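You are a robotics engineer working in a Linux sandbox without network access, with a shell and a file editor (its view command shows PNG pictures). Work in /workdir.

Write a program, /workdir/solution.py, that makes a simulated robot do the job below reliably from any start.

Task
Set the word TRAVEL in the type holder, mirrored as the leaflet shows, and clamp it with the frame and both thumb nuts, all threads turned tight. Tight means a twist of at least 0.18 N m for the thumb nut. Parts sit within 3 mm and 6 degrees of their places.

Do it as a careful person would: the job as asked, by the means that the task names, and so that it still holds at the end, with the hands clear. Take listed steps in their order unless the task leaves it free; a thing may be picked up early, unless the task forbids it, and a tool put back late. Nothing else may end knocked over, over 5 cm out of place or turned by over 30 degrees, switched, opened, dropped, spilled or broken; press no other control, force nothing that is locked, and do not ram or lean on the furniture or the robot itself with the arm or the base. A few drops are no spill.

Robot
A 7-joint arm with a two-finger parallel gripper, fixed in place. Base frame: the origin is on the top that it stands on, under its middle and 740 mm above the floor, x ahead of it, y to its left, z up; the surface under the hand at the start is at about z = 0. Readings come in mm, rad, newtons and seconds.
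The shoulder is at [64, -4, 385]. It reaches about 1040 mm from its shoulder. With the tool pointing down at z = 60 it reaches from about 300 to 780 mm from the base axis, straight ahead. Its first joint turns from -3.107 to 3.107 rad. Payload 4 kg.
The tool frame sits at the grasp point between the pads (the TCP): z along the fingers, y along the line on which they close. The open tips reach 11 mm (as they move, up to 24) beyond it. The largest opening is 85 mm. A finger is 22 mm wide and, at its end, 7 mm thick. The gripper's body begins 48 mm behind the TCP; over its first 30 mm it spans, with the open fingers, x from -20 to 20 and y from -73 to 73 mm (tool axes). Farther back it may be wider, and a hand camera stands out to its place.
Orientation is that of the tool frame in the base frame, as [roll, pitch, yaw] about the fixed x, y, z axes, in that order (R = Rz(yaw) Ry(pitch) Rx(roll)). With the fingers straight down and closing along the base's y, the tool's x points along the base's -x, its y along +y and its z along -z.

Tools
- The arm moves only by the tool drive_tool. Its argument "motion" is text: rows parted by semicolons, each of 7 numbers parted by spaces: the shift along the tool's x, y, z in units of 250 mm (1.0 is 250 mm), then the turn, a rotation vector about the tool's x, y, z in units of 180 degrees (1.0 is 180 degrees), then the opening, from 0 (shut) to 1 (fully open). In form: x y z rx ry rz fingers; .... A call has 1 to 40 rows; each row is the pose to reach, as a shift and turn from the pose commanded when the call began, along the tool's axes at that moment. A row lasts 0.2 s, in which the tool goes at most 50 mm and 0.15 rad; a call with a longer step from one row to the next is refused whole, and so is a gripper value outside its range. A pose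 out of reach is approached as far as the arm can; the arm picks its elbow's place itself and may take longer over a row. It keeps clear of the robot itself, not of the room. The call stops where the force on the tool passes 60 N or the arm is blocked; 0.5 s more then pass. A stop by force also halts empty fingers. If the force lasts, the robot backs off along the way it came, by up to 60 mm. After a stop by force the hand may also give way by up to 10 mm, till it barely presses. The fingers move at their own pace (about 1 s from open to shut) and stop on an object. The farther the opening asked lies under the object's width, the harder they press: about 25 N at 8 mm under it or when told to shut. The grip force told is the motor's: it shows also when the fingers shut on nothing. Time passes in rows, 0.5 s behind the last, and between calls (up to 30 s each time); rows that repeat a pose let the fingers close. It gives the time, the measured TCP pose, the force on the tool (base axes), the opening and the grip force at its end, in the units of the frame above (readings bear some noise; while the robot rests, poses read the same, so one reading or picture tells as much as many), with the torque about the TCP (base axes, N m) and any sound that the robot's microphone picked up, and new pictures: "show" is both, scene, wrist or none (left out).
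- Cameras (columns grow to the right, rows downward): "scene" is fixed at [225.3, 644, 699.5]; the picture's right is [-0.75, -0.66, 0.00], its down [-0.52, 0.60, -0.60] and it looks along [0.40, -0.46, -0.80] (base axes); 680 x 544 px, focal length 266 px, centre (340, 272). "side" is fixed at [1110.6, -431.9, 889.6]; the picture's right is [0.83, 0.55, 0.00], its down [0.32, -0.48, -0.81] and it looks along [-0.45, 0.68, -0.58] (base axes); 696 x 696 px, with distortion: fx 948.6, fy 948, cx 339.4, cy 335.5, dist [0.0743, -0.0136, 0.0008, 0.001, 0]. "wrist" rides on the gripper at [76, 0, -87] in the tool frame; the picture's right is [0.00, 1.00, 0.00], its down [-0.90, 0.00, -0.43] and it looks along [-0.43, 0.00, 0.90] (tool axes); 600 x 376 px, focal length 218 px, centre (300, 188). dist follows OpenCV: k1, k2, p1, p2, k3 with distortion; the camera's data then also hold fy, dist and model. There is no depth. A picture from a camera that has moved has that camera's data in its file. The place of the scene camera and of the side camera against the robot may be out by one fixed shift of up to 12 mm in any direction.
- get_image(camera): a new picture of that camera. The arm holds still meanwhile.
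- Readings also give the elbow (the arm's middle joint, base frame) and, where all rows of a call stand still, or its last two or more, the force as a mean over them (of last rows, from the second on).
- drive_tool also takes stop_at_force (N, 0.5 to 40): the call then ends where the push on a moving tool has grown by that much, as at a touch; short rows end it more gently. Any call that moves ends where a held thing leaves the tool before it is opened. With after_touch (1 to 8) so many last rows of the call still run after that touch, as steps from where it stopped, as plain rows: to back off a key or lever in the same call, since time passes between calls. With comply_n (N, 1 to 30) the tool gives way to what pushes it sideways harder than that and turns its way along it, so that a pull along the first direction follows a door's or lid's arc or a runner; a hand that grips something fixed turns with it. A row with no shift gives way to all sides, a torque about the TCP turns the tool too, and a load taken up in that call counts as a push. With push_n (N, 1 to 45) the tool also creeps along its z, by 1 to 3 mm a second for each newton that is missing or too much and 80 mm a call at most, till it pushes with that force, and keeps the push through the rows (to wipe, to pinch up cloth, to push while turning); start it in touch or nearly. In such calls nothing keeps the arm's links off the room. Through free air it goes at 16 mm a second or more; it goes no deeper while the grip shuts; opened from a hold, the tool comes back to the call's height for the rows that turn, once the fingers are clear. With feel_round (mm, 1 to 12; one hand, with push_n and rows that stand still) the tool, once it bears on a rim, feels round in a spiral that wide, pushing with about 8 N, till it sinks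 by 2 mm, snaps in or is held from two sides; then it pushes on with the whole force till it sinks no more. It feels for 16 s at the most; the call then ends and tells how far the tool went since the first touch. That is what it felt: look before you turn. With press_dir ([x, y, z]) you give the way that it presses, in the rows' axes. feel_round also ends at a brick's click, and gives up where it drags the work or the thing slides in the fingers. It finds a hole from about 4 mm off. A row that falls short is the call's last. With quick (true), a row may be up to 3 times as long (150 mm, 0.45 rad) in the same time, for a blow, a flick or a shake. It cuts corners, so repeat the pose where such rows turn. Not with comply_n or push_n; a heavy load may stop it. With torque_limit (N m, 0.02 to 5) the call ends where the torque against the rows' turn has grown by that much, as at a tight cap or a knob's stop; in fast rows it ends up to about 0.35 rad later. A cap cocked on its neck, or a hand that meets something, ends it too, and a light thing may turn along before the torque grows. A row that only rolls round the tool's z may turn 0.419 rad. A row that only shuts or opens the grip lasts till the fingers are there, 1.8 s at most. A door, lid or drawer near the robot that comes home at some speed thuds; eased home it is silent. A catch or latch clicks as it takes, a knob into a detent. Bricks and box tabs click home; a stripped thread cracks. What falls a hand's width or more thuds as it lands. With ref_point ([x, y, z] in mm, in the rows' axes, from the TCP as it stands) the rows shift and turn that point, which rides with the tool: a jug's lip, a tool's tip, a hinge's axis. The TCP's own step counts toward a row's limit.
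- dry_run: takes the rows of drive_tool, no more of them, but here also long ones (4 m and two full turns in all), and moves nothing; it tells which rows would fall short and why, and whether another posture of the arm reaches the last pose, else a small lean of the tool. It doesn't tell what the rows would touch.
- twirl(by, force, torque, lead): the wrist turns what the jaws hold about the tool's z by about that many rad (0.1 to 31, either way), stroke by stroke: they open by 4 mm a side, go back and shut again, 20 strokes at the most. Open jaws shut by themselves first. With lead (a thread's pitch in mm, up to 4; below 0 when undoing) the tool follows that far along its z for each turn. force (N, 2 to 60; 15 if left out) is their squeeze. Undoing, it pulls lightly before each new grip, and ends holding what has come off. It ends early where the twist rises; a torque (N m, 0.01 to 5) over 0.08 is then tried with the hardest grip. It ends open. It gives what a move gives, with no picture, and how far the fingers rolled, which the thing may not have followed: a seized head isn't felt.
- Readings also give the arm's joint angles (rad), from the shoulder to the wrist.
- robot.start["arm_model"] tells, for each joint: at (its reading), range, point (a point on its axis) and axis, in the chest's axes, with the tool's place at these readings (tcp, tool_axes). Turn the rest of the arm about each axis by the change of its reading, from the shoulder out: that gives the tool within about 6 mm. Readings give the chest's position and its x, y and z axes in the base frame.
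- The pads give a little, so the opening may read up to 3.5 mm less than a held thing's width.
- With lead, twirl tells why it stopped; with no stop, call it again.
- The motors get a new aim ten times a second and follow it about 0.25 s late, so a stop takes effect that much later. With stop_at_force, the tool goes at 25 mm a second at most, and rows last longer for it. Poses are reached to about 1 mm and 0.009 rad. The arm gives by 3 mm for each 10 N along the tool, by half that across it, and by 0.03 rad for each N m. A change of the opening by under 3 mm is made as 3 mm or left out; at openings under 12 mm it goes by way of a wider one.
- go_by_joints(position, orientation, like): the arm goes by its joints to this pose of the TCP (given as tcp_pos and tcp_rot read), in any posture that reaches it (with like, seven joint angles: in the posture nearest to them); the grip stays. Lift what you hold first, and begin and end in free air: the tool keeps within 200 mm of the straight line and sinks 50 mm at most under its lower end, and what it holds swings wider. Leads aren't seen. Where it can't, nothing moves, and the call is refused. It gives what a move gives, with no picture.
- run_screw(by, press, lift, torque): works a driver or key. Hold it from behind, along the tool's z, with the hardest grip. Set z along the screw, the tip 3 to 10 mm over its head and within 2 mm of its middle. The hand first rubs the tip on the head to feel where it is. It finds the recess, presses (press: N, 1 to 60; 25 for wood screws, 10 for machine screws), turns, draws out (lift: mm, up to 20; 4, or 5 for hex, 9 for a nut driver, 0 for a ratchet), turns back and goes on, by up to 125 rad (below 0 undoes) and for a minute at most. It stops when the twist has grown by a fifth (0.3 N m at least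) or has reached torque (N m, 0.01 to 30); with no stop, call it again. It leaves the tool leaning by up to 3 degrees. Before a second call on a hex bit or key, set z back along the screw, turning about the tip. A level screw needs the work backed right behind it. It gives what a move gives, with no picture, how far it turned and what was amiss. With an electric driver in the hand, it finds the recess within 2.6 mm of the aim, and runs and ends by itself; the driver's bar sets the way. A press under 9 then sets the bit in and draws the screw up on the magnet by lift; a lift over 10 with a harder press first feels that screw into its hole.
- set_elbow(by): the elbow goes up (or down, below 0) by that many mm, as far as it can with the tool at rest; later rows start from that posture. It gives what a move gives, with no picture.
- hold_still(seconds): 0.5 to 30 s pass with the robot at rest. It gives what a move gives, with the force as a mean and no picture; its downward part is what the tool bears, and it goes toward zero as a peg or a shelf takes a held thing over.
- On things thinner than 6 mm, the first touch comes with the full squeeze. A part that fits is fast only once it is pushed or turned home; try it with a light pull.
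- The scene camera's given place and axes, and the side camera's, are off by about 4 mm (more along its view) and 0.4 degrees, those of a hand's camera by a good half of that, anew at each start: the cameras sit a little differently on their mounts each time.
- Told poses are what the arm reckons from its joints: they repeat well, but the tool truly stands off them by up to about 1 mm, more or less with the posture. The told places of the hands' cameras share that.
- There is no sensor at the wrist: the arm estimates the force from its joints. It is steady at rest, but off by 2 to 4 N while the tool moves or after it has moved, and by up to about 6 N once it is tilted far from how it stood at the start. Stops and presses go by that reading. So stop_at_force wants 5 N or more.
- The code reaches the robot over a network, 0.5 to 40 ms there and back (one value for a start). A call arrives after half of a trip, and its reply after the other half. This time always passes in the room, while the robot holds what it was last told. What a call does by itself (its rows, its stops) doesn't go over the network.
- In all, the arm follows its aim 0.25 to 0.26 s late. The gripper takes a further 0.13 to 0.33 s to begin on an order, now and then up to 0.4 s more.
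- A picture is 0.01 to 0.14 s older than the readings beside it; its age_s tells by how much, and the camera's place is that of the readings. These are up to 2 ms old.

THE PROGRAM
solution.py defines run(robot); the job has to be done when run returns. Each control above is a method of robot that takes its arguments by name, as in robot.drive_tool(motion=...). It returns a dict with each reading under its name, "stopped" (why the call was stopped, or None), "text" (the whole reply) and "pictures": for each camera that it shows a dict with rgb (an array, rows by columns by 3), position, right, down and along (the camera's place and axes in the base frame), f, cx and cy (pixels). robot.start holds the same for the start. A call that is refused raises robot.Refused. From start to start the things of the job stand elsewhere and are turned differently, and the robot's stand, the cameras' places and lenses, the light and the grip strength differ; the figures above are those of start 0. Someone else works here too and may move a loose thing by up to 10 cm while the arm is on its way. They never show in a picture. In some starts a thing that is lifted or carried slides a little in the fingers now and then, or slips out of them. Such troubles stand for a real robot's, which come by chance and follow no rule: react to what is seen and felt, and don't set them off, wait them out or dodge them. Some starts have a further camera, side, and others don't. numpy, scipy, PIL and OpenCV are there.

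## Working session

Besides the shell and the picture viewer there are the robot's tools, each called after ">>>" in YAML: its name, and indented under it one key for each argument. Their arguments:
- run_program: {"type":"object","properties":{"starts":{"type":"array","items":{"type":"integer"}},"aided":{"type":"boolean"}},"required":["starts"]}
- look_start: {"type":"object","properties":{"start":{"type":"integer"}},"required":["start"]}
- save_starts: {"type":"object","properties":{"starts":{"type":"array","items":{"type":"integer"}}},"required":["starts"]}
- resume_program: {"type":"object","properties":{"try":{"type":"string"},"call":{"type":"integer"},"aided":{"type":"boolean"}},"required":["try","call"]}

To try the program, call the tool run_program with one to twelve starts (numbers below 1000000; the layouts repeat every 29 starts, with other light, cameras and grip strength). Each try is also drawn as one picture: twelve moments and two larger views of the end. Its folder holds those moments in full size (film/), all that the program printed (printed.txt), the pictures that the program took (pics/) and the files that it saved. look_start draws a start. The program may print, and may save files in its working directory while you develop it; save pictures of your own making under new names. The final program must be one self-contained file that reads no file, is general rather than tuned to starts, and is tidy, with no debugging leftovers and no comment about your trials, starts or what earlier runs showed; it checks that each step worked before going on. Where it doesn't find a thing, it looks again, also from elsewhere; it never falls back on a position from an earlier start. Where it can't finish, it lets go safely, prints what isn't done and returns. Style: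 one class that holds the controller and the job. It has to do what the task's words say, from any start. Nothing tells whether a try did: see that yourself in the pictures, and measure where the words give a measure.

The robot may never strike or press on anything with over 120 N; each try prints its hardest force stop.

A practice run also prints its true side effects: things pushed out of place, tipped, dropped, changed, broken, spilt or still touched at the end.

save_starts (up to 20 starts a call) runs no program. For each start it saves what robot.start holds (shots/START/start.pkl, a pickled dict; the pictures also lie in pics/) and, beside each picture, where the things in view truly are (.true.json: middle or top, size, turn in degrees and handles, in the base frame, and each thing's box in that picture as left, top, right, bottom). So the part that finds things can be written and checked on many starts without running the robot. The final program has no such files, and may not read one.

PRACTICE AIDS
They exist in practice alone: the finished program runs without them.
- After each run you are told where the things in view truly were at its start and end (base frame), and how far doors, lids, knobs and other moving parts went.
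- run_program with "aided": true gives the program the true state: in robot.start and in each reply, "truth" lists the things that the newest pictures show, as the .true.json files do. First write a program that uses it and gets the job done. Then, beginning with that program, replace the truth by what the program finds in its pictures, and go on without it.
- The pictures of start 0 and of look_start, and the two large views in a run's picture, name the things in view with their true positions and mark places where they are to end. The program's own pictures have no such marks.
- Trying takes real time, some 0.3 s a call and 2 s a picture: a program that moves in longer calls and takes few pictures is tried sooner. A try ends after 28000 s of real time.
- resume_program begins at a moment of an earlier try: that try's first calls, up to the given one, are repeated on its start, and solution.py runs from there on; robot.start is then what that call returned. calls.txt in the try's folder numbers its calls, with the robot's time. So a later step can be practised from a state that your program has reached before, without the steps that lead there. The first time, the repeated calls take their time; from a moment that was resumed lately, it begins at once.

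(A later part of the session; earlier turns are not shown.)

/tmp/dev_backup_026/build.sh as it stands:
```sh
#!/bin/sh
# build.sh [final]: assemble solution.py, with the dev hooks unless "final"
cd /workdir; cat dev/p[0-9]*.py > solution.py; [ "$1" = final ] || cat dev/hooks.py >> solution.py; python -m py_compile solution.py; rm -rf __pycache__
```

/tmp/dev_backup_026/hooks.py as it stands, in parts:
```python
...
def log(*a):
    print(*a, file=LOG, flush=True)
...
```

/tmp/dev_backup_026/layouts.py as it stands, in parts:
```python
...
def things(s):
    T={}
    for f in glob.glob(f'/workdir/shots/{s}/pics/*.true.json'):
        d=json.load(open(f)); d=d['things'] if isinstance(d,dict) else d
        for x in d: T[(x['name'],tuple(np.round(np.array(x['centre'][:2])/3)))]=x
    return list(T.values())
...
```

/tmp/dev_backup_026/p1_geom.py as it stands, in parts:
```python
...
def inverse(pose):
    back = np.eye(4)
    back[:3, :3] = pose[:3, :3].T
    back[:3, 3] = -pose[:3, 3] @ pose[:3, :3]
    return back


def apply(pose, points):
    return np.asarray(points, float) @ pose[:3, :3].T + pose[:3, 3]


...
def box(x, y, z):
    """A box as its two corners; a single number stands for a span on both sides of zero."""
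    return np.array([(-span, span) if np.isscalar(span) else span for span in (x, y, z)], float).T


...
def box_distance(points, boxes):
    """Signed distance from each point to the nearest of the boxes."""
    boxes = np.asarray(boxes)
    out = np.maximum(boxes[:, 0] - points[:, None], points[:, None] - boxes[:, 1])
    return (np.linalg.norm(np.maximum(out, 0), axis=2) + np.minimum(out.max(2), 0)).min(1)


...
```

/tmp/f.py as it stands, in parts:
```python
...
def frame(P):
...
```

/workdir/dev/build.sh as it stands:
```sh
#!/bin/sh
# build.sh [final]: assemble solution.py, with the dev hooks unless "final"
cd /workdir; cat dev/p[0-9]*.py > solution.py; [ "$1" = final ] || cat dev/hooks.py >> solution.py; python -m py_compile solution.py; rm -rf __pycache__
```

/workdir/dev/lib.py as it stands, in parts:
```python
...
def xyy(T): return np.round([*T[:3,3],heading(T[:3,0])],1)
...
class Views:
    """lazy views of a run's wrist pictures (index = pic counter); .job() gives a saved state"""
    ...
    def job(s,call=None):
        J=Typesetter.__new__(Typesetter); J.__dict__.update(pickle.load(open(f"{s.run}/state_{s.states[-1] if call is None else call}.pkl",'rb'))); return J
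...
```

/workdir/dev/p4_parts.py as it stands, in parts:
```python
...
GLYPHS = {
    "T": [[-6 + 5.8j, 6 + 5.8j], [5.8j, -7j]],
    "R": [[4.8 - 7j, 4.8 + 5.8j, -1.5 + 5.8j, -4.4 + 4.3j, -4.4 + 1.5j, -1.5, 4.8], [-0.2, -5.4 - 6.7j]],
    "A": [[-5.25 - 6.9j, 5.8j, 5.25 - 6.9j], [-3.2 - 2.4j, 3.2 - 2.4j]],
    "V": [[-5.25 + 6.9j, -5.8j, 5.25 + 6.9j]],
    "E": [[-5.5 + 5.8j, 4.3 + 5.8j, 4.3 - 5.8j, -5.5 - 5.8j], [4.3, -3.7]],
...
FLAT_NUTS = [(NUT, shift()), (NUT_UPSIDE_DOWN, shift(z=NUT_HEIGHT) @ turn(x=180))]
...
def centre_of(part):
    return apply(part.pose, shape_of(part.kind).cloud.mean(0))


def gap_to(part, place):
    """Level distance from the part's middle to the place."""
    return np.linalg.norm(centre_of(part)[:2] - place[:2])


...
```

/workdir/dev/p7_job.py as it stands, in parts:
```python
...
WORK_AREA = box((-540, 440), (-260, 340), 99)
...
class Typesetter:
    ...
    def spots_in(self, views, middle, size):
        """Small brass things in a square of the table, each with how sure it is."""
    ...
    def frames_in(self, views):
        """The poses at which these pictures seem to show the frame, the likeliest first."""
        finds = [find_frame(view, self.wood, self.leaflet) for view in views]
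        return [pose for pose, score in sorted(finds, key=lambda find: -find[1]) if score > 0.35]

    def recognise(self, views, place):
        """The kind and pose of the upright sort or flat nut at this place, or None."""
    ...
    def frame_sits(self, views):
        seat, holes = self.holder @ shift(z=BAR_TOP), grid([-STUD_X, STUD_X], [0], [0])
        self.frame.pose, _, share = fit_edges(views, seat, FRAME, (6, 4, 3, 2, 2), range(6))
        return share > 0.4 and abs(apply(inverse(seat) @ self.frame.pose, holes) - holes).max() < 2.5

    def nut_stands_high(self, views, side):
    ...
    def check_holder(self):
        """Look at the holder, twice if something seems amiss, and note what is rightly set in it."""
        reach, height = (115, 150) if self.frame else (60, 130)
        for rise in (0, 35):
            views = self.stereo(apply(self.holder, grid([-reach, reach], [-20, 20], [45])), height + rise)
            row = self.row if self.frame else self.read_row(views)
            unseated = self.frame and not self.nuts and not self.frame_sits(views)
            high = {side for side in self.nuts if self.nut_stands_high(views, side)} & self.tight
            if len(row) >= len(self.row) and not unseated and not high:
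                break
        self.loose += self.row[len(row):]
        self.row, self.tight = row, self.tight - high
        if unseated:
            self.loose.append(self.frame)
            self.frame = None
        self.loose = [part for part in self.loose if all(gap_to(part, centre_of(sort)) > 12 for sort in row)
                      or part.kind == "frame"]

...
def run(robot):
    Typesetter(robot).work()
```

```bash
cd /workdir; python - <<'E'
def sub(f,a,b):
    s=open(f).read(); assert s.count(a)==1,(f,a,s.count(a)); open(f,'w').write(s.replace(a,b))
f='dev/p7_job.py'
sub(f,'''        return share > 0.4 and abs(apply(inverse(seat) @ self.frame.pose, holes) - holes).max() < 2.5
''','''        off = apply(inverse(seat) @ self.frame.pose, holes) - holes
        return share > 0.4 and box_distance(off, [box(3, 3, (-6, 3.5))]).max() < 0
''')
sub(f,'for rise in (0, 35):','for rise in (0, 30, 60):')
sub(f,'Look at the holder, twice if something seems amiss','Look at the holder, again if something seems amiss')
E
cat > dev/regress.py <<'E'
exec(open('/workdir/dev/lib.py').read())
import re
from multiprocessing import Pool
def one(run):
    out=[]
    try: V=Views(run)
    except Exception as e: return out
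    L=open(V.run+'/log.txt').read().split('\n')
    if not L[0].startswith('locate_holder'): return out
    J=V.job(V.states[1]); H=J.holder
    first=True; found=[]
    for i,l in enumerate(L):
        m=re.match(r' *survey \[.*pic=(\d+)',l)
        if m and first:
            first=False; k=int(m[1]); vs=[V[j] for j in range(k+1,k+8)]
            spots=J.spots_in(vs,apply(H,WORK_AREA.mean(0)),560); frames=J.frames_in(vs)
        m=re.match(r' *examine \[\[(.*?)\]\].*pic=(\d+)',l)
        if not m: continue
        n=re.match(r' *-> \[<(\w+) \[(.*?)\] ([-\d.]+)>',L[i+1])
        if not n or n[1] not in list(GLYPHS)+['nut']: continue
        k=int(m[2]); p=apply(H,np.array(eval(n[2]),float)); vs=[V[k+1],V[k+2]]
        sp=sorted(J.spots_in(vs,np.array(eval(m[1])),90),key=lambda s:gap_to(s,p))
        r=J.recognise(vs,centre_of(sp[0])) if sp else None
        if r is None or r[0]!=n[1] or np.linalg.norm(r[1][:3,3]-p)>0.7: out.append(f"{run} {k} {n[1]} {n[2]} now {r and (r[0],xyy(inverse(H)@r[1]),r[1][2,2].round())}")
    import layouts
    s=int(run.split('start')[1]); T=layouts.things(s%29 if s%29!=14 else 43)
    sure=[]
    for t in T:
        if 'sort' in t['name'] and 'letter' in t['name'] or t['name']=='thumb nut':
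            c=np.array(t['centre']); q=[x.sure for x in spots if gap_to(x,c)<18]; sure.append(max(q,default=0))
    out.append(f"{run} least {np.sort(sure)[:3]} n>0.15 {sum(x.sure>0.15 for x in spots)} of {len(sure)} frames {len(frames)} {xyy(inverse(H)@frames[0]) if frames else ''}")
    return out
if __name__=='__main__':
    runs=[r for r in sorted(os.listdir('runs')) if r[:3] in sys.argv[1:]]
    with Pool(2) as P:
        for r in P.imap(one,runs): print('\n'.join(r),flush=True)
E
OMP_NUM_THREADS=1 timeout 570 python dev/regress.py 024 025 026
```

```text
024_start15 least [0.32 0.34 0.35] n>0.15 11 of 10 frames 4 [ 20.8 -97.7   0.    3.1]
024_start19 least [0.29 0.33 0.35] n>0.15 11 of 8 frames 4 [  36.4 -101.     0.   -22.7]
024_start21 least [0.28 0.29 0.36] n>0.15 11 of 10 frames 4 [  98.4 -104.3    0.    37.1]
024_start28 19 nut 36.1, -73.0, -3.2 now ('nut', array([ 36.3, -72.8,   0. ,   0.1]), np.float64(1.0))
024_start28 least [0.23 0.29 0.29] n>0.15 12 of 8 frames 2 [ 114.7 -147.4    0.   175.8]
024_start5 least [0.34 0.34 0.35] n>0.15 11 of 10 frames 3 [ 100.5 -111.5    0.   149.3]
024_start6 least [0.26 0.27 0.32] n>0.15 11 of 8 frames 3 [  48.7 -119.7    0.   159.8]
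025_start58 least [0.24 0.27 0.34] n>0.15 11 of 8 frames 4 [  69.  -115.1    0.     1.5]
025_start60 least [0.32 0.34 0.36] n>0.15 11 of 10 frames 4 [  39.9 -121.9    0.  -151.1]
025_start61 least [0.27 0.34 0.39] n>0.15 11 of 10 frames 4 [ 84.4 -99.8   0.   19.8]
025_start62 least [0.34 0.36 0.36] n>0.15 11 of 10 frames 2 [ 105.1 -141.8    0.   170.9]
025_start65 least [0.25 0.27 0.31] n>0.15 11 of 9 frames 3 [-169.3 -172.1    0.   179.1]
025_start66 least [0.31 0.34 0.36] n>0.15 12 of 9 frames 3 [ 157.3 -124.1    0.   -10. ]
025_start67 least [0.32 0.36 0.39] n>0.15 11 of 8 frames 3 [154.9  85.8   0.  175.5]
025_start68 least [0.27 0.28 0.3 ] n>0.15 11 of 10 frames 2 [ 111.4 -132.6    0.  -163.7]
025_start69 least [0.34 0.36 0.37] n>0.15 11 of 10 frames 3 [ 182.  -143.1    0.   169.8]
025_start70 least [0.25 0.37 0.38] n>0.15 11 of 8 frames 4 [ 114.8  -88.5    0.  -157.1]
026_start71 86 nut 111.8, -168.1, -5.4 now ('nut', array([ 112.1, -167.5,   14. ,  -90. ]), np.float64(-1.0))
026_start71 90 nut 113.0, -167.7, -3.9 now ('nut', array([ 112.9, -167.6,   14. ,  -90. ]), np.float64(-1.0))
026_start71 94 nut 112.1, -167.7, 0.0 now ('nut', array([ 112.8, -167.6,   14. ,  -90. ]), np.float64(-1.0))
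026_start71 98 nut -58.8, -82.8, -3.6 now ('nut', array([-58.9, -82.8,  14. , -90. ]), np.float64(-1.0))
026_start71 103 nut -59.2, -81.6, -3.8 now ('nut', array([-59.2, -81.6,  14. , -90. ]), np.float64(-1.0))
026_start71 109 nut -59.0, -81.0, -3.2 now ('nut', array([-59.1, -81. ,  14. , -90. ]), np.float64(-1.0))
026_start71 115 nut -58.5, -80.7, -3.5 now ('nut', array([-58.6, -80.7,  14. , -90. ]), np.float64(-1.0))
026_start71 121 nut -57.8, -80.5, -3.7 now ('nut', array([-57.9, -80.5,  14. , -90. ]), np.float64(-1.0))
026_start71 least [0.33 0.33 0.35] n>0.15 12 of 10 frames 3 [-24.9 -80.4   0.   -3.1]
026_start74 50 T -392.3, -14.8, -3.2 now ('T', array([-392. ,  -14.9,    0. , -170.3]), np.float64(1.0))
026_start74 least [0.32 0.32 0.33] n>0.15 12 of 10 frames 4 [ -48.8 -111.5    0.  -157.9]
026_start76 least [0.29 0.32 0.34] n>0.15 11 of 10 frames 4 [ -31.8 -111.7    0.    11.1]
026_start78 least [0.3  0.31 0.36] n>0.15 11 of 10 frames 3 [  10.5 -124.9    0.  -178.1]
026_start80 193 T 41.4, 0.9, 27.1 now ('T', array([41.1,  0.6, 30. ,  0.2]), np.float64(1.0))
026_start80 least [0.28 0.33 0.35] n>0.15 11 of 10 frames 3 [137.   73.    0.   -2.3]
026_start82 least [0.33 0.34 0.35] n>0.15 11 of 9 frames 4 [ -33.8 -110.2    0.   165.1]
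026_start83 least [0.34 0.37 0.38] n>0.15 11 of 8 frames 3 [ 103.3 -107.2    0.   -13.9]
026_start84 least [0.27 0.32 0.34] n>0.15 12 of 10 frames 2 [141.2 -71.9   0.   13.7]
026_start85 least [0.3  0.32 0.38] n>0.15 11 of 10 frames 4 [ 83.8 -94.    0.   19.9]
```

```bash
cd /workdir; ls runs/026_start71/state_*; echo /workdir/runs/026_start71/state_326.pkl > dev/resume.txt; sh dev/build.sh; python -c "import solution"; rm -f log.txt
```

```text
runs/026_start71/state_0.pkl
runs/026_start71/state_108.pkl
runs/026_start71/state_130.pkl
runs/026_start71/state_152.pkl
runs/026_start71/state_174.pkl
runs/026_start71/state_18.pkl
runs/026_start71/state_197.pkl
runs/026_start71/state_218.pkl
runs/026_start71/state_281.pkl
runs/026_start71/state_304.pkl
runs/026_start71/state_326.pkl
runs/026_start71/state_334.pkl
runs/026_start71/state_345.pkl
runs/026_start71/state_396.pkl
runs/026_start71/state_426.pkl
runs/026_start71/state_455.pkl
runs/026_start71/state_484.pkl
runs/026_start71/state_70.pkl
```

>>> resume_program:
  try: "026_start71"
  call: 326
  aided: true

```text
start 71: the program ran to its end; ended at 1290 s after 145 calls; force stops 0; side effects: none; picture: runs/029_start71/film.png
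truly, at the start (base frame, mm): letter t sort middle [490.0, 281.0, 18.0], turned 37.0 degrees; letter r sort middle [537.0, 110.0, 12.0], turned 120.0 degrees; letter a sort middle [559.0, 159.0, 12.0], turned -29.0 degrees; letter v sort middle [600.0, 428.0, 12.0], turned 40.0 degrees; letter e sort middle [375.0, 388.0, 12.0], turned -47.0 degrees; letter l sort middle [399.0, 254.0, 18.0], turned -118.0 degrees; clamp frame middle [535.0, 475.0, 13.0], turned 87.0 degrees; thumb nut middle [583.0, 693.0, 7.0], turned -78.0 degrees; thumb nut middle [376.0, 708.0, 7.0], turned 145.0 degrees; leaflet middle [185.0, 424.0, 133.0], turned 80.0 degrees; letter f sort middle [452.0, 309.0, 18.0], turned 90.0 degrees; type board middle [480.0, 285.0, 5.0], turned 90.0 degrees; stud box middle [255.0, 85.0, 10.0], turned -90.0 degrees; letter k sort middle [564.0, 309.0, 18.0], turned 90.0 degrees; knobbed cover middle [335.0, 85.0, 9.0], turned -90.0 degrees; cufflink pad middle [175.0, 85.0, 13.0], turned -90.0 degrees
truly, at the end (base frame, mm): letter t sort middle [455.0, 541.0, 42.0], turned 90.0 degrees; letter r sort middle [455.0, 525.0, 42.0], turned 90.0 degrees; letter a sort middle [455.0, 509.0, 42.0], turned 90.0 degrees; letter v sort middle [455.0, 493.0, 42.0], turned 90.0 degrees; letter e sort middle [455.0, 477.0, 42.0], turned 90.0 degrees; letter l sort middle [455.0, 461.0, 42.0], turned 91.0 degrees; clamp frame middle [455.0, 501.0, 37.0], turned -90.0 degrees; thumb nut middle [455.0, 405.0, 36.0], turned 131.0 degrees; thumb nut middle [455.0, 595.0, 36.0], turned -107.0 degrees; letter f sort middle [452.0, 309.0, 18.0], turned 90.0 degrees; type board middle [480.0, 285.0, 5.0], turned 90.0 degrees; leaflet middle [185.0, 424.0, 133.0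], turned 80.0 degrees; letter k sort middle [564.0, 309.0, 18.0], turned 90.0 degrees; knobbed cover middle [335.0, 85.0, 9.0], turned -90.0 degrees
The word is set and clamped.
cpu 24 t 1290 calls 471 pics 28 arm 185
```

```bash
cd /workdir; cut -c1-230 runs/029_start71/log.txt | head -80; grep twirl runs/026_start84/log.txt | cut -c1-150
```

```text
start_nut [-1] t=799 call=326 pic=0
  fetch [nut, <(4, 4)>] t=799 call=326 pic=0
    find [nut] t=799 call=326 pic=0
      examine [[588.5, 630.4, 14.5]] t=799 call=326 pic=0
      -> [<nut [112.4, -167.8, 14.0] -90.0 fallen>] 
    -> <nut [112.4, -167.8, 14.0] -90.0 fallen> 
    shift_part [<nut [112.4, -167.8, 14.0] -90.0 fallen>, <(4, 4)>] t=806 call=330 pic=2
      pick [<nut [112.4, -167.8, 14.0] -90.0 fallen>, [612.3, 603.1, 24.7, 45.0, 55.0], 26, 38.59] t=814 call=334 pic=4
        feel [[0, 0, -32.07]] t=824 call=339 pic=4
        -> -0.36 tcp(H) [102.6, -157.6, 24.3] F(H) [-0.3, 0.1, 0.8] w 38.4 
      set_down [[550.9, 436.4, 27.4, -45.0, -35.0]] t=830 call=342 pic=4
        feel [[0, 0, -38.02]] t=841 call=347 pic=4
        -> 3.98 tcp(H) [-64.1, -96.7, 27.4] F(H) [-2.4, 4.3, 7.3] w 26.0 
        release [] t=848 call=349 pic=4
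        -> <nut [-56.9, -89.5, 13.2] 134.8 fallen> tcp(H) [-63.8, -96.4, 53.7] F(H) [0.0, 2.1, -1.1] w 34.8 
    find [nut] t=851 call=351 pic=4
      examine [[538.4, 449.5, 13.2]] t=851 call=351 pic=4
        recognise_fallen [[<view>, <view>], [538.4, 452.5, 14.5]] t=860 call=358 pic=6
        -> [nut, <(4, 4)>] 
      -> [<nut [-55.4, -90.8, 13.8] 135.7 fallen>] 
    -> <nut [-55.4, -90.8, 13.8] 135.7 fallen> 
    shift_part [<nut [-55.4, -90.8, 13.8] 135.7 fallen>, <(4, 4)>] t=882 call=366 pic=10
      pick [<nut [-55.4, -90.8, 13.8] 135.7 fallen>, [539.0, 451.6, 34.6, -44.3, 0.0], 26, 38] t=896 call=370 pic=12
        feel [[0, 0, -33.15]] t=907 call=372 pic=12
        -> 0.19 tcp(H) [-48.9, -84.6, 34.8] F(H) [-0.7, 0.2, -0.7] w 38.0 
      set_down [[551.8, 389.4, 33.5, 15.7, 0.0]] t=913 call=375 pic=12
        feel [[0, 0, -37.84]] t=918 call=377 pic=12
        -> 5.15 tcp(H) [-111.2, -97.4, 34.7] F(H) [-2.2, 2.3, 7.1] w 25.2 
        release [] t=924 call=379 pic=12
        -> <nut [-108.7, -106.1, 13.6] -164.2 fallen> tcp(H) [-111.5, -97.1, 59.6] F(H) [-0.9, 0.2, -2.6] w 34.0 
    find [nut] t=928 call=381 pic=12
      examine [[553.0, 389.7, 13.6]] t=928 call=381 pic=12
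        recognise_fallen [[<view>, <view>], [553.0, 389.7, 14.5]] t=933 call=387 pic=14
        -> [nut, <(4, 4)>] 
      -> [<nut [-108.7, -106.3, 13.5] -164.0 fallen>] 
    -> <nut [-108.7, -106.3, 13.5] -164.0 fallen> 
    shift_part [<nut [-108.7, -106.3, 13.5] -164.0 fallen>, <(4, 4)>] t=948 call=395 pic=18
      pick [<nut [-108.7, -106.3, 13.5] -164.0 fallen>, [537.7, 385.2, 28.3, -163.9, -35.0], 26, 38] t=957 call=399 pic=20
        feel [[0, 0, -31.91]] t=977 call=404 pic=20
        -> 0.40 tcp(H) [-115.4, -83.1, 28.7] F(H) [0.3, -1.4, -1.1] w 38.4 
      set_down [[517.8, 270.4, 24.2, -253.9, 55.0]] t=983 call=407 pic=20
        feel [[0, 0, -37.84]] t=1003 call=411 pic=20
        -> 10.26 tcp(H) [-230.3, -63.4, 30.5] F(H) [0.1, 0.9, -0.4] w 25.2 stopped in row 23: the force on the tool
        release [] t=1008 call=412 pic=20
        -> <nut [-215.8, -59.1, 6.4] 106.0> tcp(H) [-230.5, -63.2, 60.5] F(H) [1.8, 0.4, -1.5] w 34.4 
    find [nut] t=1011 call=414 pic=20
      examine [[513.9, 284.8, 14.5]] t=1011 call=414 pic=20
      -> [<nut [-214.6, -59.2, 6.0] -90.0>] 
    -> <nut [-214.6, -59.2, 6.0] -90.0> 
    pick [<nut [-214.6, -59.2, 6.0] -90.0>, [513.9, 286.0, 33.4, 30.0, 0.0], 26, 38] t=1021 call=422 pic=22
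      feel [[0, 0, -32.04]] t=1033 call=425 pic=22
      -> -0.05 tcp(H) [-214.6, -59.4, 33.3] F(H) [0.9, 0.2, -0.1] w 37.6 
  measure_held [] t=1047 call=429 pic=22
  -> None grip [-1.23, -0.0, 26.95] pitch -0.0 truth-est(tool) [0.2, -0.5, 0.4] tilt 0
  feel [[0, 0, -15]] t=1048 call=431 pic=23
  -> 8.08 tcp(H) [-95.8, 0.9, 62.8] F(H) [-1.4, -0.2, -1.3] w 26.0 stopped in row 11: the force on the tool
  measure_held [] t=1051 call=432 pic=23
  -> None grip [-1.49, -0.0, 27.4] pitch 0.0 truth-est(tool) [0.3, 0.1, 0.4] tilt 0
  feel [[0, 0, 9]] t=1060 call=435 pic=24
  -> 7.92 tcp(H) [-96.4, -0.2, 61.9] F(H) [-1.0, -1.3, -0.9] w 26.0 stopped in row 9: the force on the tool 
  release [] t=1063 call=436 pic=24
  -> <nut [-95.0, -0.4, 34.5] 145.8> tcp(H) [-96.2, -0.0, 91.8] F(H) [1.2, -0.2, -1.3] w 34.8 
check_holder [] t=1065 call=438 pic=24
-> None row [<T [41.2, 0.2, 30.0] -0.0>, <R [25.2, 0.2, 30.0] 0.1>, <A [9.2, 0.4, 30.0] -0.2>, <V [-6.9, 0.3, 30.0] -0.1>, <E [-22.9, 0.3, 30.0] -0.3>, <L [-39.0, 0.3, 30.0] 0.9>] frame <frame [1.3, 0.2, 23.4] -0.1> nuts [<nut [95
tighten_nut [-1] t=1078 call=445 pic=26
  feel [[0, 0, -25.00]] t=1083 call=447 pic=26
  -> -0.15 tcp(H) [-94.8, 0.2, 58.7] F(H) [-0.6, -0.5, -0.4] w 38.4 
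      twirl [455.0, 405.2, 56.6] [  66.   64.   39.   82.  -47.   50. -167.] 38.4 16.057 6 | None | ['mean force: [-0.59, -0.34, -0.7]', 'fingers rolled: 16.057', 'strokes: 6']
  feel [[0, 0, -24.87]] t=1162 call=452 pic=26
  -> -0.05 tcp(H) [-94.8, -0.0, 58.8] F(H) [-0.5, -0.1, -0.3] w 38.4 
      twirl [455.2, 405.5, 56.4] [  67.   64.   40.   81.  -47.   51. -168.] 38.4 16.057 6 | None | ['mean force: [0.07, 0.41, -0.81]', 'fingers rolled: 16.057', 'strokes: 6']
  feel [[0, 0, -24.83]] t=1241 call=457 pic=26
  -> 0.25 tcp(H) [-94.4, -0.2, 59.1] F(H) [0.0, 1.0, -0.5] w 38.4 
      twirl [455.4, 405.1, 59.6] [ 47.  58.   3.  81.  -4.  41. -18.] 39.2 0.96 2 | the twist at the wrist rose to the torque asked for | ['mean force: [-0.81, -0.01, -0.78]', 'fingers rolled: 0.96', 'strokes: 2', 'stopped: the tw
  feel [[0, 0, -25.00]] t=1264 call=462 pic=26
  -> -0.25 tcp(H) [-94.8, -0.0, 58.6] F(H) [0.4, 0.5, -0.4] w 39.2 
      twirl [455.1, 405.3, 58.6] [ 48.  59.   4.  80.  -5.  42. -17.] 39.2 0.262 2 | the twist at the wrist rose to the torque asked for | ['mean force: [-0.62, 0.76, 0.45]', 'fingers rolled: 0.262', 'strokes: 2', 'stopped: the tw
check_holder [] t=1281 call=465 pic=26
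-> None row [<T [41.2, 0.2, 30.0] -0.0>, <R [25.2, 0.2, 30.0] 0.1>, <A [9.2, 0.4, 30.0] -0.2>, <V [-6.9, 0.3, 30.0] -0.1>, <E [-22.9, 0.3, 30.0] -0.3>, <L [-39.0, 0.3, 30.0] 0.9>] frame <frame [1.3, 0.2, 23.4] -0.1> nuts [<nut [95
      twirl [671.2, 28.5, 55.7] [  21.   68.   40.   70.  -45.   57. -162.] 38.7 15.882 6 | None | ['mean force: [-0.98, -0.74, 0.78]', 'fingers rolle
      twirl [672.5, 28.5, 56.7] [  21.   68.   41.   69.  -45.   58. -163.] 38.4 15.882 6 | None | ['mean force: [-0.34, 1.63, 2.74]', 'fingers rolled
      twirl [671.8, 28.0, 58.9] [ 11.  64.  19.  69. -23.  51. -76.] 39.2 7.854 7 | None | ['mean force: [-0.83, -0.24, 1.34]', 'fingers rolled: 7.854
      twirl [671.6, 28.7, 59.9] [  21.   68.   39.   69.  -43.   58. -164.] 39.7 12.758 7 | None | ['mean force: [0.2, 0.07, 0.71]', 'fingers rolled: 
      twirl [671.9, 28.3, 58.8] [ 10.  64.  17.  68. -20.  51. -65.] 39.7 10.786 6 | None | ['mean force: [-0.48, 1.04, -0.55]', 'fingers rolled: 10.7
      twirl [537.4, -105.8, 56.3] [  15.   61.   46.  100.  -60.   47. -162.] 38.7 16.232 6 | None | ['mean force: [-0.52, 1.0, 0.15]', 'fingers rolle
      twirl [537.6, -106.3, 56.7] [  15.   61.   46.  100.  -61.   47. -161.] 38.7 16.232 6 | None | ['mean force: [-0.75, -0.77, 0.26]', 'fingers rol
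      twirl [538.0, -106.2, 60.4] [  16.   61.   47.   99.  -59.   48. -162.] 38.7 13.09 7 | None | ['mean force: [0.33, 0.71, 2.55]', 'fingers rolled
      twirl [537.8, -105.3, 60.7] [  16.   61.   48.   99.  -59.   48. -162.] 38.4 16.232 6 | None | ['mean force: [-0.07, 0.57, -2.21]', 'fingers rol
      twirl [537.3, -105.9, 60.0] [  3.  54.  26.  99. -38.  36. -74.] 39.2 10.961 8 | the twist at the wrist rose to the torque asked for | ['mean fo
      twirl [538.0, -105.6, 61.4] [  16.   61.   48.  100.  -60.   48. -161.] 38.4 16.232 6 | None | ['mean force: [-0.4, -0.56, -0.02]', 'fingers rol
      twirl [537.6, -106.6, 59.4] [ -5.  53.  13.  98. -21.  32. -36.] 38.7 3.892 5 | the twist at the wrist rose to the torque asked for | ['mean for
      twirl [537.3, -106.1, 59.5] [  4.  55.  27.  99. -38.  36. -74.] 38.1 4.677 4 | it turns too hard, or the strokes slip, at about 0.32 N m | ['me
```

>>> run_program:
  starts: [80,94,114,120,121,109,92,116]
  aided: true

```text
start 80: the program ran to its end; ended at 1286 s after 369 calls; force stops 0; side effects: none; picture: runs/030_start80/film.png
truly, at the start (base frame, mm): letter t sort middle [349.0, -224.0, 12.0], turned -156.0 degrees; letter r sort middle [365.0, -146.0, 12.0], turned -39.0 degrees; letter a sort middle [646.0, -111.0, 12.0], turned 55.0 degrees; letter v sort middle [392.0, -281.0, 12.0], turned 172.0 degrees; letter e sort middle [454.0, -105.0, 18.0], turned 78.0 degrees; letter l sort middle [517.0, -16.0, 12.0], turned -25.0 degrees; clamp frame middle [684.0, 143.0, 13.0], turned 43.0 degrees; thumb nut middle [751.0, -60.0, 7.0], turned -179.0 degrees; thumb nut middle [823.0, 3.0, 7.0], turned 57.0 degrees; letter f sort middle [510.0, -121.0, 18.0], turned 48.0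 degrees; letter k sort middle [593.0, -197.0, 18.0], turned 48.0 degrees; type board middle [515.0, -158.0, 5.0], turned 48.0 degrees; leaflet middle [406.0, 128.0, 133.0], turned 34.0 degrees
truly, at the end (base frame, mm): letter t sort middle [669.0, 26.0, 42.0], turned 45.0 degrees; letter r sort middle [658.0, 14.0, 42.0], turned 45.0 degrees; letter a sort middle [646.0, 3.0, 42.0], turned 45.0 degrees; letter v sort middle [635.0, -9.0, 42.0], turned 45.0 degrees; letter e sort middle [624.0, -20.0, 42.0], turned 45.0 degrees; letter l sort middle [612.0, -31.0, 42.0], turned 45.0 degrees; clamp frame middle [640.0, -3.0, 37.0], turned 45.0 degrees; thumb nut middle [707.0, 64.0, 36.0], turned -44.0 degrees; thumb nut middle [573.0, -71.0, 36.0], turned 137.0 degrees; letter f sort middle [510.0, -121.0, 18.0], turned 48.0 degrees; leaflet middle [406.0, 128.0, 133.0], turned 34.0 degrees; type board middle [515.0, -158.0, 5.0], turned 48.0 degrees; letter k sort middle [593.0, -197.0, 18.0], turned 48.0 degrees; knobbed cover middle [262.0, -212.0, 9.0], turned -135.0 degrees; stud box middle [205.0, -156.0, 10.0], turned -135.0 degrees
The word is set and clamped.
cpu 20 t 1286 calls 369 pics 86 arm 145

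start 94: the program ran to its end; ended at 1056 s after 360 calls; force stops 0; side effects: none; picture: runs/030_start94/film.png
truly, at the start (base frame, mm): letter t sort middle [316.0, 379.0, 12.0], turned -19.0 degrees; letter r sort middle [523.0, 82.0, 12.0], turned 136.0 degrees; letter a sort middle [573.0, 174.0, 18.0], turned -16.0 degrees; letter v sort middle [488.0, 159.0, 18.0], turned -89.0 degrees; letter e sort middle [382.0, 265.0, 12.0], turned -39.0 degrees; letter l sort middle [598.0, 68.0, 12.0], turned 43.0 degrees; clamp frame middle [627.0, 231.0, 13.0], turned 89.0 degrees; thumb nut middle [582.0, 401.0, 7.0], turned 116.0 degrees; thumb nut middle [537.0, 630.0, 7.0], turned 29.0 degrees; leaflet middle [180.0, 395.0, 133.0], turned 94.0 degrees
truly, at the end (base frame, mm): letter t sort middle [455.0, 439.0, 42.0], turned 90.0 degrees; letter r sort middle [455.0, 423.0, 42.0], turned 90.0 degrees; letter a sort middle [455.0, 407.0, 42.0], turned 90.0 degrees; letter v sort middle [455.0, 391.0, 42.0], turned 90.0 degrees; letter e sort middle [455.0, 375.0, 42.0], turned 90.0 degrees; letter l sort middle [455.0, 359.0, 42.0], turned 90.0 degrees; clamp frame middle [454.0, 401.0, 37.0], turned 90.0 degrees; thumb nut middle [455.0, 495.0, 36.0], turned -103.0 degrees; thumb nut middle [455.0, 305.0, 36.0], turned 126.0 degrees; letter f sort middle [452.0, 209.0, 18.0], turned 90.0 degrees; type board middle [480.0, 185.0, 5.0], turned 90.0 degrees; leaflet middle [180.0, 395.0, 133.0], turned 94.0 degrees; letter k sort middle [564.0, 212.0, 18.0], turned 92.0 degrees; knobbed cover middle [335.0, -15.0, 9.0], turned -90.0 degrees; stud box middle [255.0, -15.0, 10.0], turned -90.0 degrees
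The word is set and clamped.
cpu 18 t 1056 calls 360 pics 87 arm 147

start 114: the program ran to its end; ended at 1006 s after 368 calls; force stops 0; side effects: none; picture: runs/030_start114/film.png
truly, at the start (base frame, mm): letter t sort middle [637.0, -154.0, 12.0], turned 111.0 degrees; letter r sort middle [383.0, -312.0, 12.0], turned 157.0 degrees; letter a sort middle [403.0, -227.0, 12.0], turned 132.0 degrees; letter v sort middle [545.0, -237.0, 18.0], turned -82.0 degrees; letter e sort middle [673.0, -190.0, 12.0], turned 171.0 degrees; letter l sort middle [528.0, -21.0, 12.0], turned 79.0 degrees; clamp frame middle [765.0, -10.0, 13.0], turned 65.0 degrees; thumb nut middle [595.0, 104.0, 7.0], turned -140.0 degrees; thumb nut middle [840.0, 123.0, 7.0], turned 25.0 degrees; leaflet middle [407.0, 154.0, 133.0], turned 40.0 degrees; letter f sort middle [492.0, -132.0, 18.0], turned 49.0 degrees; type board middle [497.0, -169.0, 5.0], turned 49.0 degrees; letter k sort middle [576.0, -206.0, 18.0], turned 49.0 degrees
truly, at the end (base frame, mm): letter t sort middle [669.0, 25.0, 42.0], turned 45.0 degrees; letter r sort middle [657.0, 14.0, 42.0], turned 45.0 degrees; letter a sort middle [646.0, 3.0, 42.0], turned 45.0 degrees; letter v sort middle [635.0, -9.0, 42.0], turned 45.0 degrees; letter e sort middle [624.0, -20.0, 42.0], turned 45.0 degrees; letter l sort middle [612.0, -32.0, 42.0], turned 45.0 degrees; clamp frame middle [639.0, -4.0, 37.0], turned -135.0 degrees; thumb nut middle [707.0, 64.0, 36.0], turned -76.0 degrees; thumb nut middle [573.0, -71.0, 36.0], turned 92.0 degrees; letter f sort middle [492.0, -132.0, 18.0], turned 49.0 degrees; type board middle [497.0, -169.0, 5.0], turned 49.0 degrees; leaflet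 middle [407.0, 154.0, 133.0], turned 40.0 degrees; letter k sort middle [576.0, -206.0, 18.0], turned 49.0 degrees; knobbed cover middle [262.0, -212.0, 9.0], turned -135.0 degrees; stud box middle [205.0, -156.0, 10.0], turned -135.0 degrees
The word is set and clamped.
cpu 23 t 1006 calls 368 pics 90 arm 138

start 120: the program ran to its end; ended at 989 s after 351 calls; force stops 0; side effects: none; picture: runs/030_start120/film.png
truly, at the start (base frame, mm): letter t sort middle [564.0, -221.0, 12.0], turned 60.0 degrees; letter r sort middle [494.0, -405.0, 12.0], turned -53.0 degrees; letter a sort middle [426.0, -284.0, 18.0], turned 97.0 degrees; letter v sort middle [650.0, -211.0, 12.0], turned -103.0 degrees; letter e sort middle [413.0, -379.0, 12.0], turned 51.0 degrees; letter l sort middle [275.0, -179.0, 12.0], turned 135.0 degrees; clamp frame middle [744.0, -100.0, 13.0], turned 36.0 degrees; thumb nut middle [775.0, 103.0, 7.0], turned -153.0 degrees; thumb nut middle [570.0, 60.0, 7.0], turned -131.0 degrees; letter f sort middle [432.0, -207.0, 18.0], turned 45.0 degrees; type board middle [435.0, -244.0, 5.0], turned 45.0 degrees; knobbed cover middle [191.0, -283.0, 9.0], turned -135.0 degrees; letter k sort middle [511.0, -286.0, 18.0], turned 45.0 degrees; stud box middle [134.0, -226.0, 10.0], turned -135.0 degrees; long divider middle [85.0, -304.0, 19.0], turned -45.0 degrees; cross divider middle [57.0, -332.0, 19.0], turned -45.0 degrees
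truly, at the end (base frame, mm): letter t sort middle [598.0, -46.0, 42.0], turned 45.0 degrees; letter r sort middle [587.0, -57.0, 42.0], turned 45.0 degrees; letter a sort middle [576.0, -68.0, 42.0], turned 45.0 degrees; letter v sort middle [564.0, -79.0, 42.0], turned 45.0 degrees; letter e sort middle [553.0, -91.0, 42.0], turned 45.0 degrees; letter l sort middle [541.0, -102.0, 42.0], turned 45.0 degrees; clamp frame middle [570.0, -74.0, 37.0], turned -135.0 degrees; thumb nut middle [502.0, -141.0, 36.0], turned -66.0 degrees; thumb nut middle [636.0, -7.0, 36.0], turned -5.0 degrees; leaflet middle [379.0, 114.0, 133.0], turned 34.0 degrees; letter f sort middle [432.0, -207.0, 18.0], turned 45.0 degrees; type board middle [435.0, -244.0, 5.0], turned 45.0 degrees; letter k sort middle [511.0, -286.0, 18.0], turned 45.0 degrees
Trouble with the step 'set the L': the L has left the fingers.
The word is set and clamped.
cpu 23 t 989 calls 351 pics 88 arm 126

start 121: the program ran to its end; ended at 1688 s after 742 calls; force stops 0; side effects: none; picture: runs/030_start121/film.png
truly, at the start (base frame, mm): letter t sort middle [215.0, 450.0, 18.0], turned -30.0 degrees; letter r sort middle [203.0, 239.0, 12.0], turned -109.0 degrees; letter a sort middle [395.0, 431.0, 12.0], turned -161.0 degrees; letter v sort middle [275.0, 566.0, 12.0], turned 113.0 degrees; letter e sort middle [65.0, 480.0, 12.0], turned 104.0 degrees; letter l sort middle [444.0, 380.0, 12.0], turned -53.0 degrees; clamp frame middle [542.0, 519.0, 13.0], turned 14.0 degrees; thumb nut middle [664.0, 617.0, 7.0], turned -36.0 degrees; thumb nut middle [372.0, 603.0, 7.0], turned 166.0 degrees; leaflet middle [200.0, 703.0, 133.0], turned 39.0 degrees; letter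 f sort middle [255.0, 394.0, 18.0], turned 45.0 degrees; type board middle [258.0, 357.0, 5.0], turned 45.0 degrees; letter k sort middle [334.0, 315.0, 18.0], turned 45.0 degrees; stud box middle [-42.0, 375.0, 10.0], turned -135.0 degrees; knobbed cover middle [14.0, 318.0, 9.0], turned -135.0 degrees; cufflink pad middle [-99.0, 431.0, 13.0], turned -135.0 degrees
truly, at the end (base frame, mm): letter t sort middle [421.0, 556.0, 42.0], turned 45.0 degrees; letter r sort middle [410.0, 544.0, 42.0], turned 45.0 degrees; letter a sort middle [398.0, 533.0, 42.0], turned 45.0 degrees; letter v sort middle [387.0, 522.0, 42.0], turned 45.0 degrees; letter e sort middle [376.0, 510.0, 42.0], turned 45.0 degrees; letter l sort middle [364.0, 499.0, 42.0], turned 45.0 degrees; clamp frame middle [471.0, 480.0, 26.0], turned -37.0 degrees; thumb nut middle [460.0, 594.0, 36.0], turned 117.0 degrees; thumb nut middle [325.0, 460.0, 36.0], turned 109.0 degrees; leaflet middle [200.0, 703.0, 133.0], turned 39.0 degrees; letter f sort middle [255.0, 394.0, 18.0], turned 45.0 degrees; type board middle [258.0, 357.0, 5.0], turned 45.0 degrees; letter k sort middle [334.0, 315.0, 18.0], turned 45.0 degrees
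Trouble with the step 'start the first nut': the arm was the held thing left the tool; the commanded pose is now the measured one.
Trouble with the step 'start the second nut': the fingers didn't get hold of the nut.
Trouble with the step 'start the second nut': the fingers didn't get hold of the nut.
Trouble with the step 'start the second nut': the fingers didn't get hold of the nut.
Trouble with the step 'start the second nut': the nut has left the fingers.
The word is set and clamped.
cpu 108 t 1688 calls 741 pics 207 arm 94

start 109: the program ran to its end; ended at 1154 s after 420 calls; force stops 0; side effects: none; picture: runs/030_start109/film.png
truly, at the start (base frame, mm): letter t sort middle [349.0, -224.0, 12.0], turned -156.0 degrees; letter r sort middle [365.0, -146.0, 12.0], turned -39.0 degrees; letter a sort middle [646.0, -111.0, 12.0], turned 55.0 degrees; letter v sort middle [392.0, -281.0, 12.0], turned 172.0 degrees; letter e sort middle [454.0, -105.0, 18.0], turned 78.0 degrees; letter l sort middle [517.0, -16.0, 12.0], turned -25.0 degrees; clamp frame middle [684.0, 143.0, 13.0], turned 43.0 degrees; thumb nut middle [751.0, -60.0, 7.0], turned -179.0 degrees; thumb nut middle [823.0, 3.0, 7.0], turned 57.0 degrees; leaflet middle [406.0, 128.0, 133.0], turned 34.0 degrees; letter f sort middle [510.0, -121.0, 18.0], turned 48.0 degrees; type board middle [515.0, -158.0, 5.0], turned 48.0 degrees
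truly, at the end (base frame, mm): letter t sort middle [669.0, 25.0, 42.0], turned 45.0 degrees; letter r sort middle [657.0, 14.0, 42.0], turned 45.0 degrees; letter a sort middle [646.0, 3.0, 42.0], turned 45.0 degrees; letter v sort middle [635.0, -9.0, 42.0], turned 45.0 degrees; letter e sort middle [623.0, -20.0, 42.0], turned 45.0 degrees; letter l sort middle [612.0, -31.0, 42.0], turned 45.0 degrees; clamp frame middle [640.0, -3.0, 37.0], turned 45.0 degrees; thumb nut middle [707.0, 64.0, 36.0], turned -43.0 degrees; thumb nut middle [573.0, -71.0, 36.0], turned 135.0 degrees; leaflet middle [406.0, 128.0, 133.0], turned 34.0 degrees; letter f sort middle [510.0, -121.0, 18.0], turned 48.0 degrees; type board middle [515.0, -158.0, 5.0], turned 48.0 degrees; letter k sort middle [593.0, -197.0, 18.0], turned 48.0 degrees
Trouble with the step 'set the T': the fingers didn't get hold of the T.
The word is set and clamped.
cpu 30 t 1154 calls 420 pics 109 arm 145

start 92: the program ran to its end; ended at 1155 s after 403 calls; force stops 0; side effects: none; picture: runs/030_start92/film.png
truly, at the start (base frame, mm): letter t sort middle [215.0, 450.0, 18.0], turned -30.0 degrees; letter r sort middle [203.0, 239.0, 12.0], turned -109.0 degrees; letter a sort middle [395.0, 431.0, 12.0], turned -161.0 degrees; letter v sort middle [275.0, 566.0, 12.0], turned 113.0 degrees; letter e sort middle [65.0, 480.0, 12.0], turned 104.0 degrees; letter l sort middle [444.0, 380.0, 12.0], turned -53.0 degrees; clamp frame middle [542.0, 519.0, 13.0], turned 14.0 degrees; thumb nut middle [664.0, 617.0, 7.0], turned -36.0 degrees; thumb nut middle [372.0, 603.0, 7.0], turned 166.0 degrees; cufflink pad middle [-99.0, 431.0, 13.0], turned -135.0 degrees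; stud box middle [-42.0, 375.0, 10.0], turned -135.0 degrees; knobbed cover middle [14.0, 318.0, 9.0], turned -135.0 degrees; long divider middle [-92.0, 297.0, 19.0], turned -45.0 degrees; cross divider middle [-120.0, 269.0, 19.0], turned -45.0 degrees; leaflet middle [200.0, 703.0, 133.0], turned 39.0 degrees; letter f sort middle [255.0, 394.0, 18.0], turned 45.0 degrees
truly, at the end (base frame, mm): letter t sort middle [421.0, 556.0, 42.0], turned 45.0 degrees; letter r sort middle [410.0, 544.0, 42.0], turned 45.0 degrees; letter a sort middle [399.0, 533.0, 42.0], turned 45.0 degrees; letter v sort middle [388.0, 522.0, 42.0], turned 45.0 degrees; letter e sort middle [376.0, 511.0, 42.0], turned 45.0 degrees; letter l sort middle [364.0, 498.0, 42.0], turned 46.0 degrees; clamp frame middle [393.0, 527.0, 37.0], turned -135.0 degrees; thumb nut middle [325.0, 460.0, 36.0], turned 108.0 degrees; thumb nut middle [460.0, 594.0, 36.0], turned -51.0 degrees; leaflet middle [200.0, 703.0, 133.0], turned 39.0 degrees; letter f sort middle [255.0, 394.0, 18.0], turned 45.0 degrees; type board middle [258.0, 357.0, 5.0], turned 45.0 degrees; letter k sort middle [334.0, 315.0, 18.0], turned 45.0 degrees
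The word is set and clamped.
cpu 25 t 1155 calls 402 pics 92 arm 203

start 116: the program ran to its end; ended at 1233 s after 463 calls; force stops 0; side effects: none; picture: runs/030_start116/film.png
truly, at the start (base frame, mm): letter t sort middle [399.0, 274.0, 18.0], turned 42.0 degrees; letter r sort middle [326.0, 181.0, 12.0], turned -38.0 degrees; letter a sort middle [417.0, 318.0, 18.0], turned 149.0 degrees; letter v sort middle [620.0, 317.0, 12.0], turned 46.0 degrees; letter e sort middle [494.0, 155.0, 12.0], turned -124.0 degrees; letter l sort middle [609.0, 396.0, 12.0], turned -117.0 degrees; clamp frame middle [570.0, 569.0, 13.0], turned -89.0 degrees; thumb nut middle [580.0, 746.0, 7.0], turned 125.0 degrees; thumb nut middle [537.0, 384.0, 7.0], turned -149.0 degrees; knobbed cover middle [335.0, 85.0, 9.0], turned -90.0 degrees; long divider middle [275.0, -5.0, 19.0], turned 0.0 degrees; cross divider middle [275.0, -45.0, 19.0], turned 0.0 degrees; cross divider middle [275.0, -85.0, 19.0], turned 0.0 degrees; divider rest middle [275.0, -65.0, 7.0], turned -90.0 degrees; cross divider middle [275.0, -125.0, 19.0], turned 0.0 degrees; stud box middle [255.0, 85.0, 10.0], turned -90.0 degrees
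truly, at the end (base frame, mm): letter t sort middle [455.0, 541.0, 42.0], turned 90.0 degrees; letter r sort middle [455.0, 525.0, 42.0], turned 90.0 degrees; letter a sort middle [455.0, 509.0, 42.0], turned 90.0 degrees; letter v sort middle [455.0, 493.0, 42.0], turned 90.0 degrees; letter e sort middle [455.0, 477.0, 42.0], turned 90.0 degrees; letter l sort middle [455.0, 460.0, 42.0], turned 90.0 degrees; clamp frame middle [456.0, 501.0, 37.0], turned 90.0 degrees; thumb nut middle [455.0, 405.0, 36.0], turned -42.0 degrees; thumb nut middle [455.0, 595.0, 36.0], turned 80.0 degrees; letter f sort middle [452.0, 309.0, 18.0], turned 90.0 degrees; leaflet middle [200.0, 493.0, 133.0], turned 93.0 degrees; type board middle [480.0, 285.0, 5.0], turned 90.0 degrees; letter k sort middle [564.0, 309.0, 18.0], turned 90.0 degrees; knobbed cover middle [335.0, 85.0, 9.0], turned -90.0 degrees
Trouble with the step 'set the T': the T has left the fingers.
Trouble with the step 'lay the frame on': the frame has left the fingers.
Trouble with the step 'start the first nut': the nut sits badly in the fingers.
The word is set and clamped.
cpu 38 t 1233 calls 463 pics 111 arm 154
```

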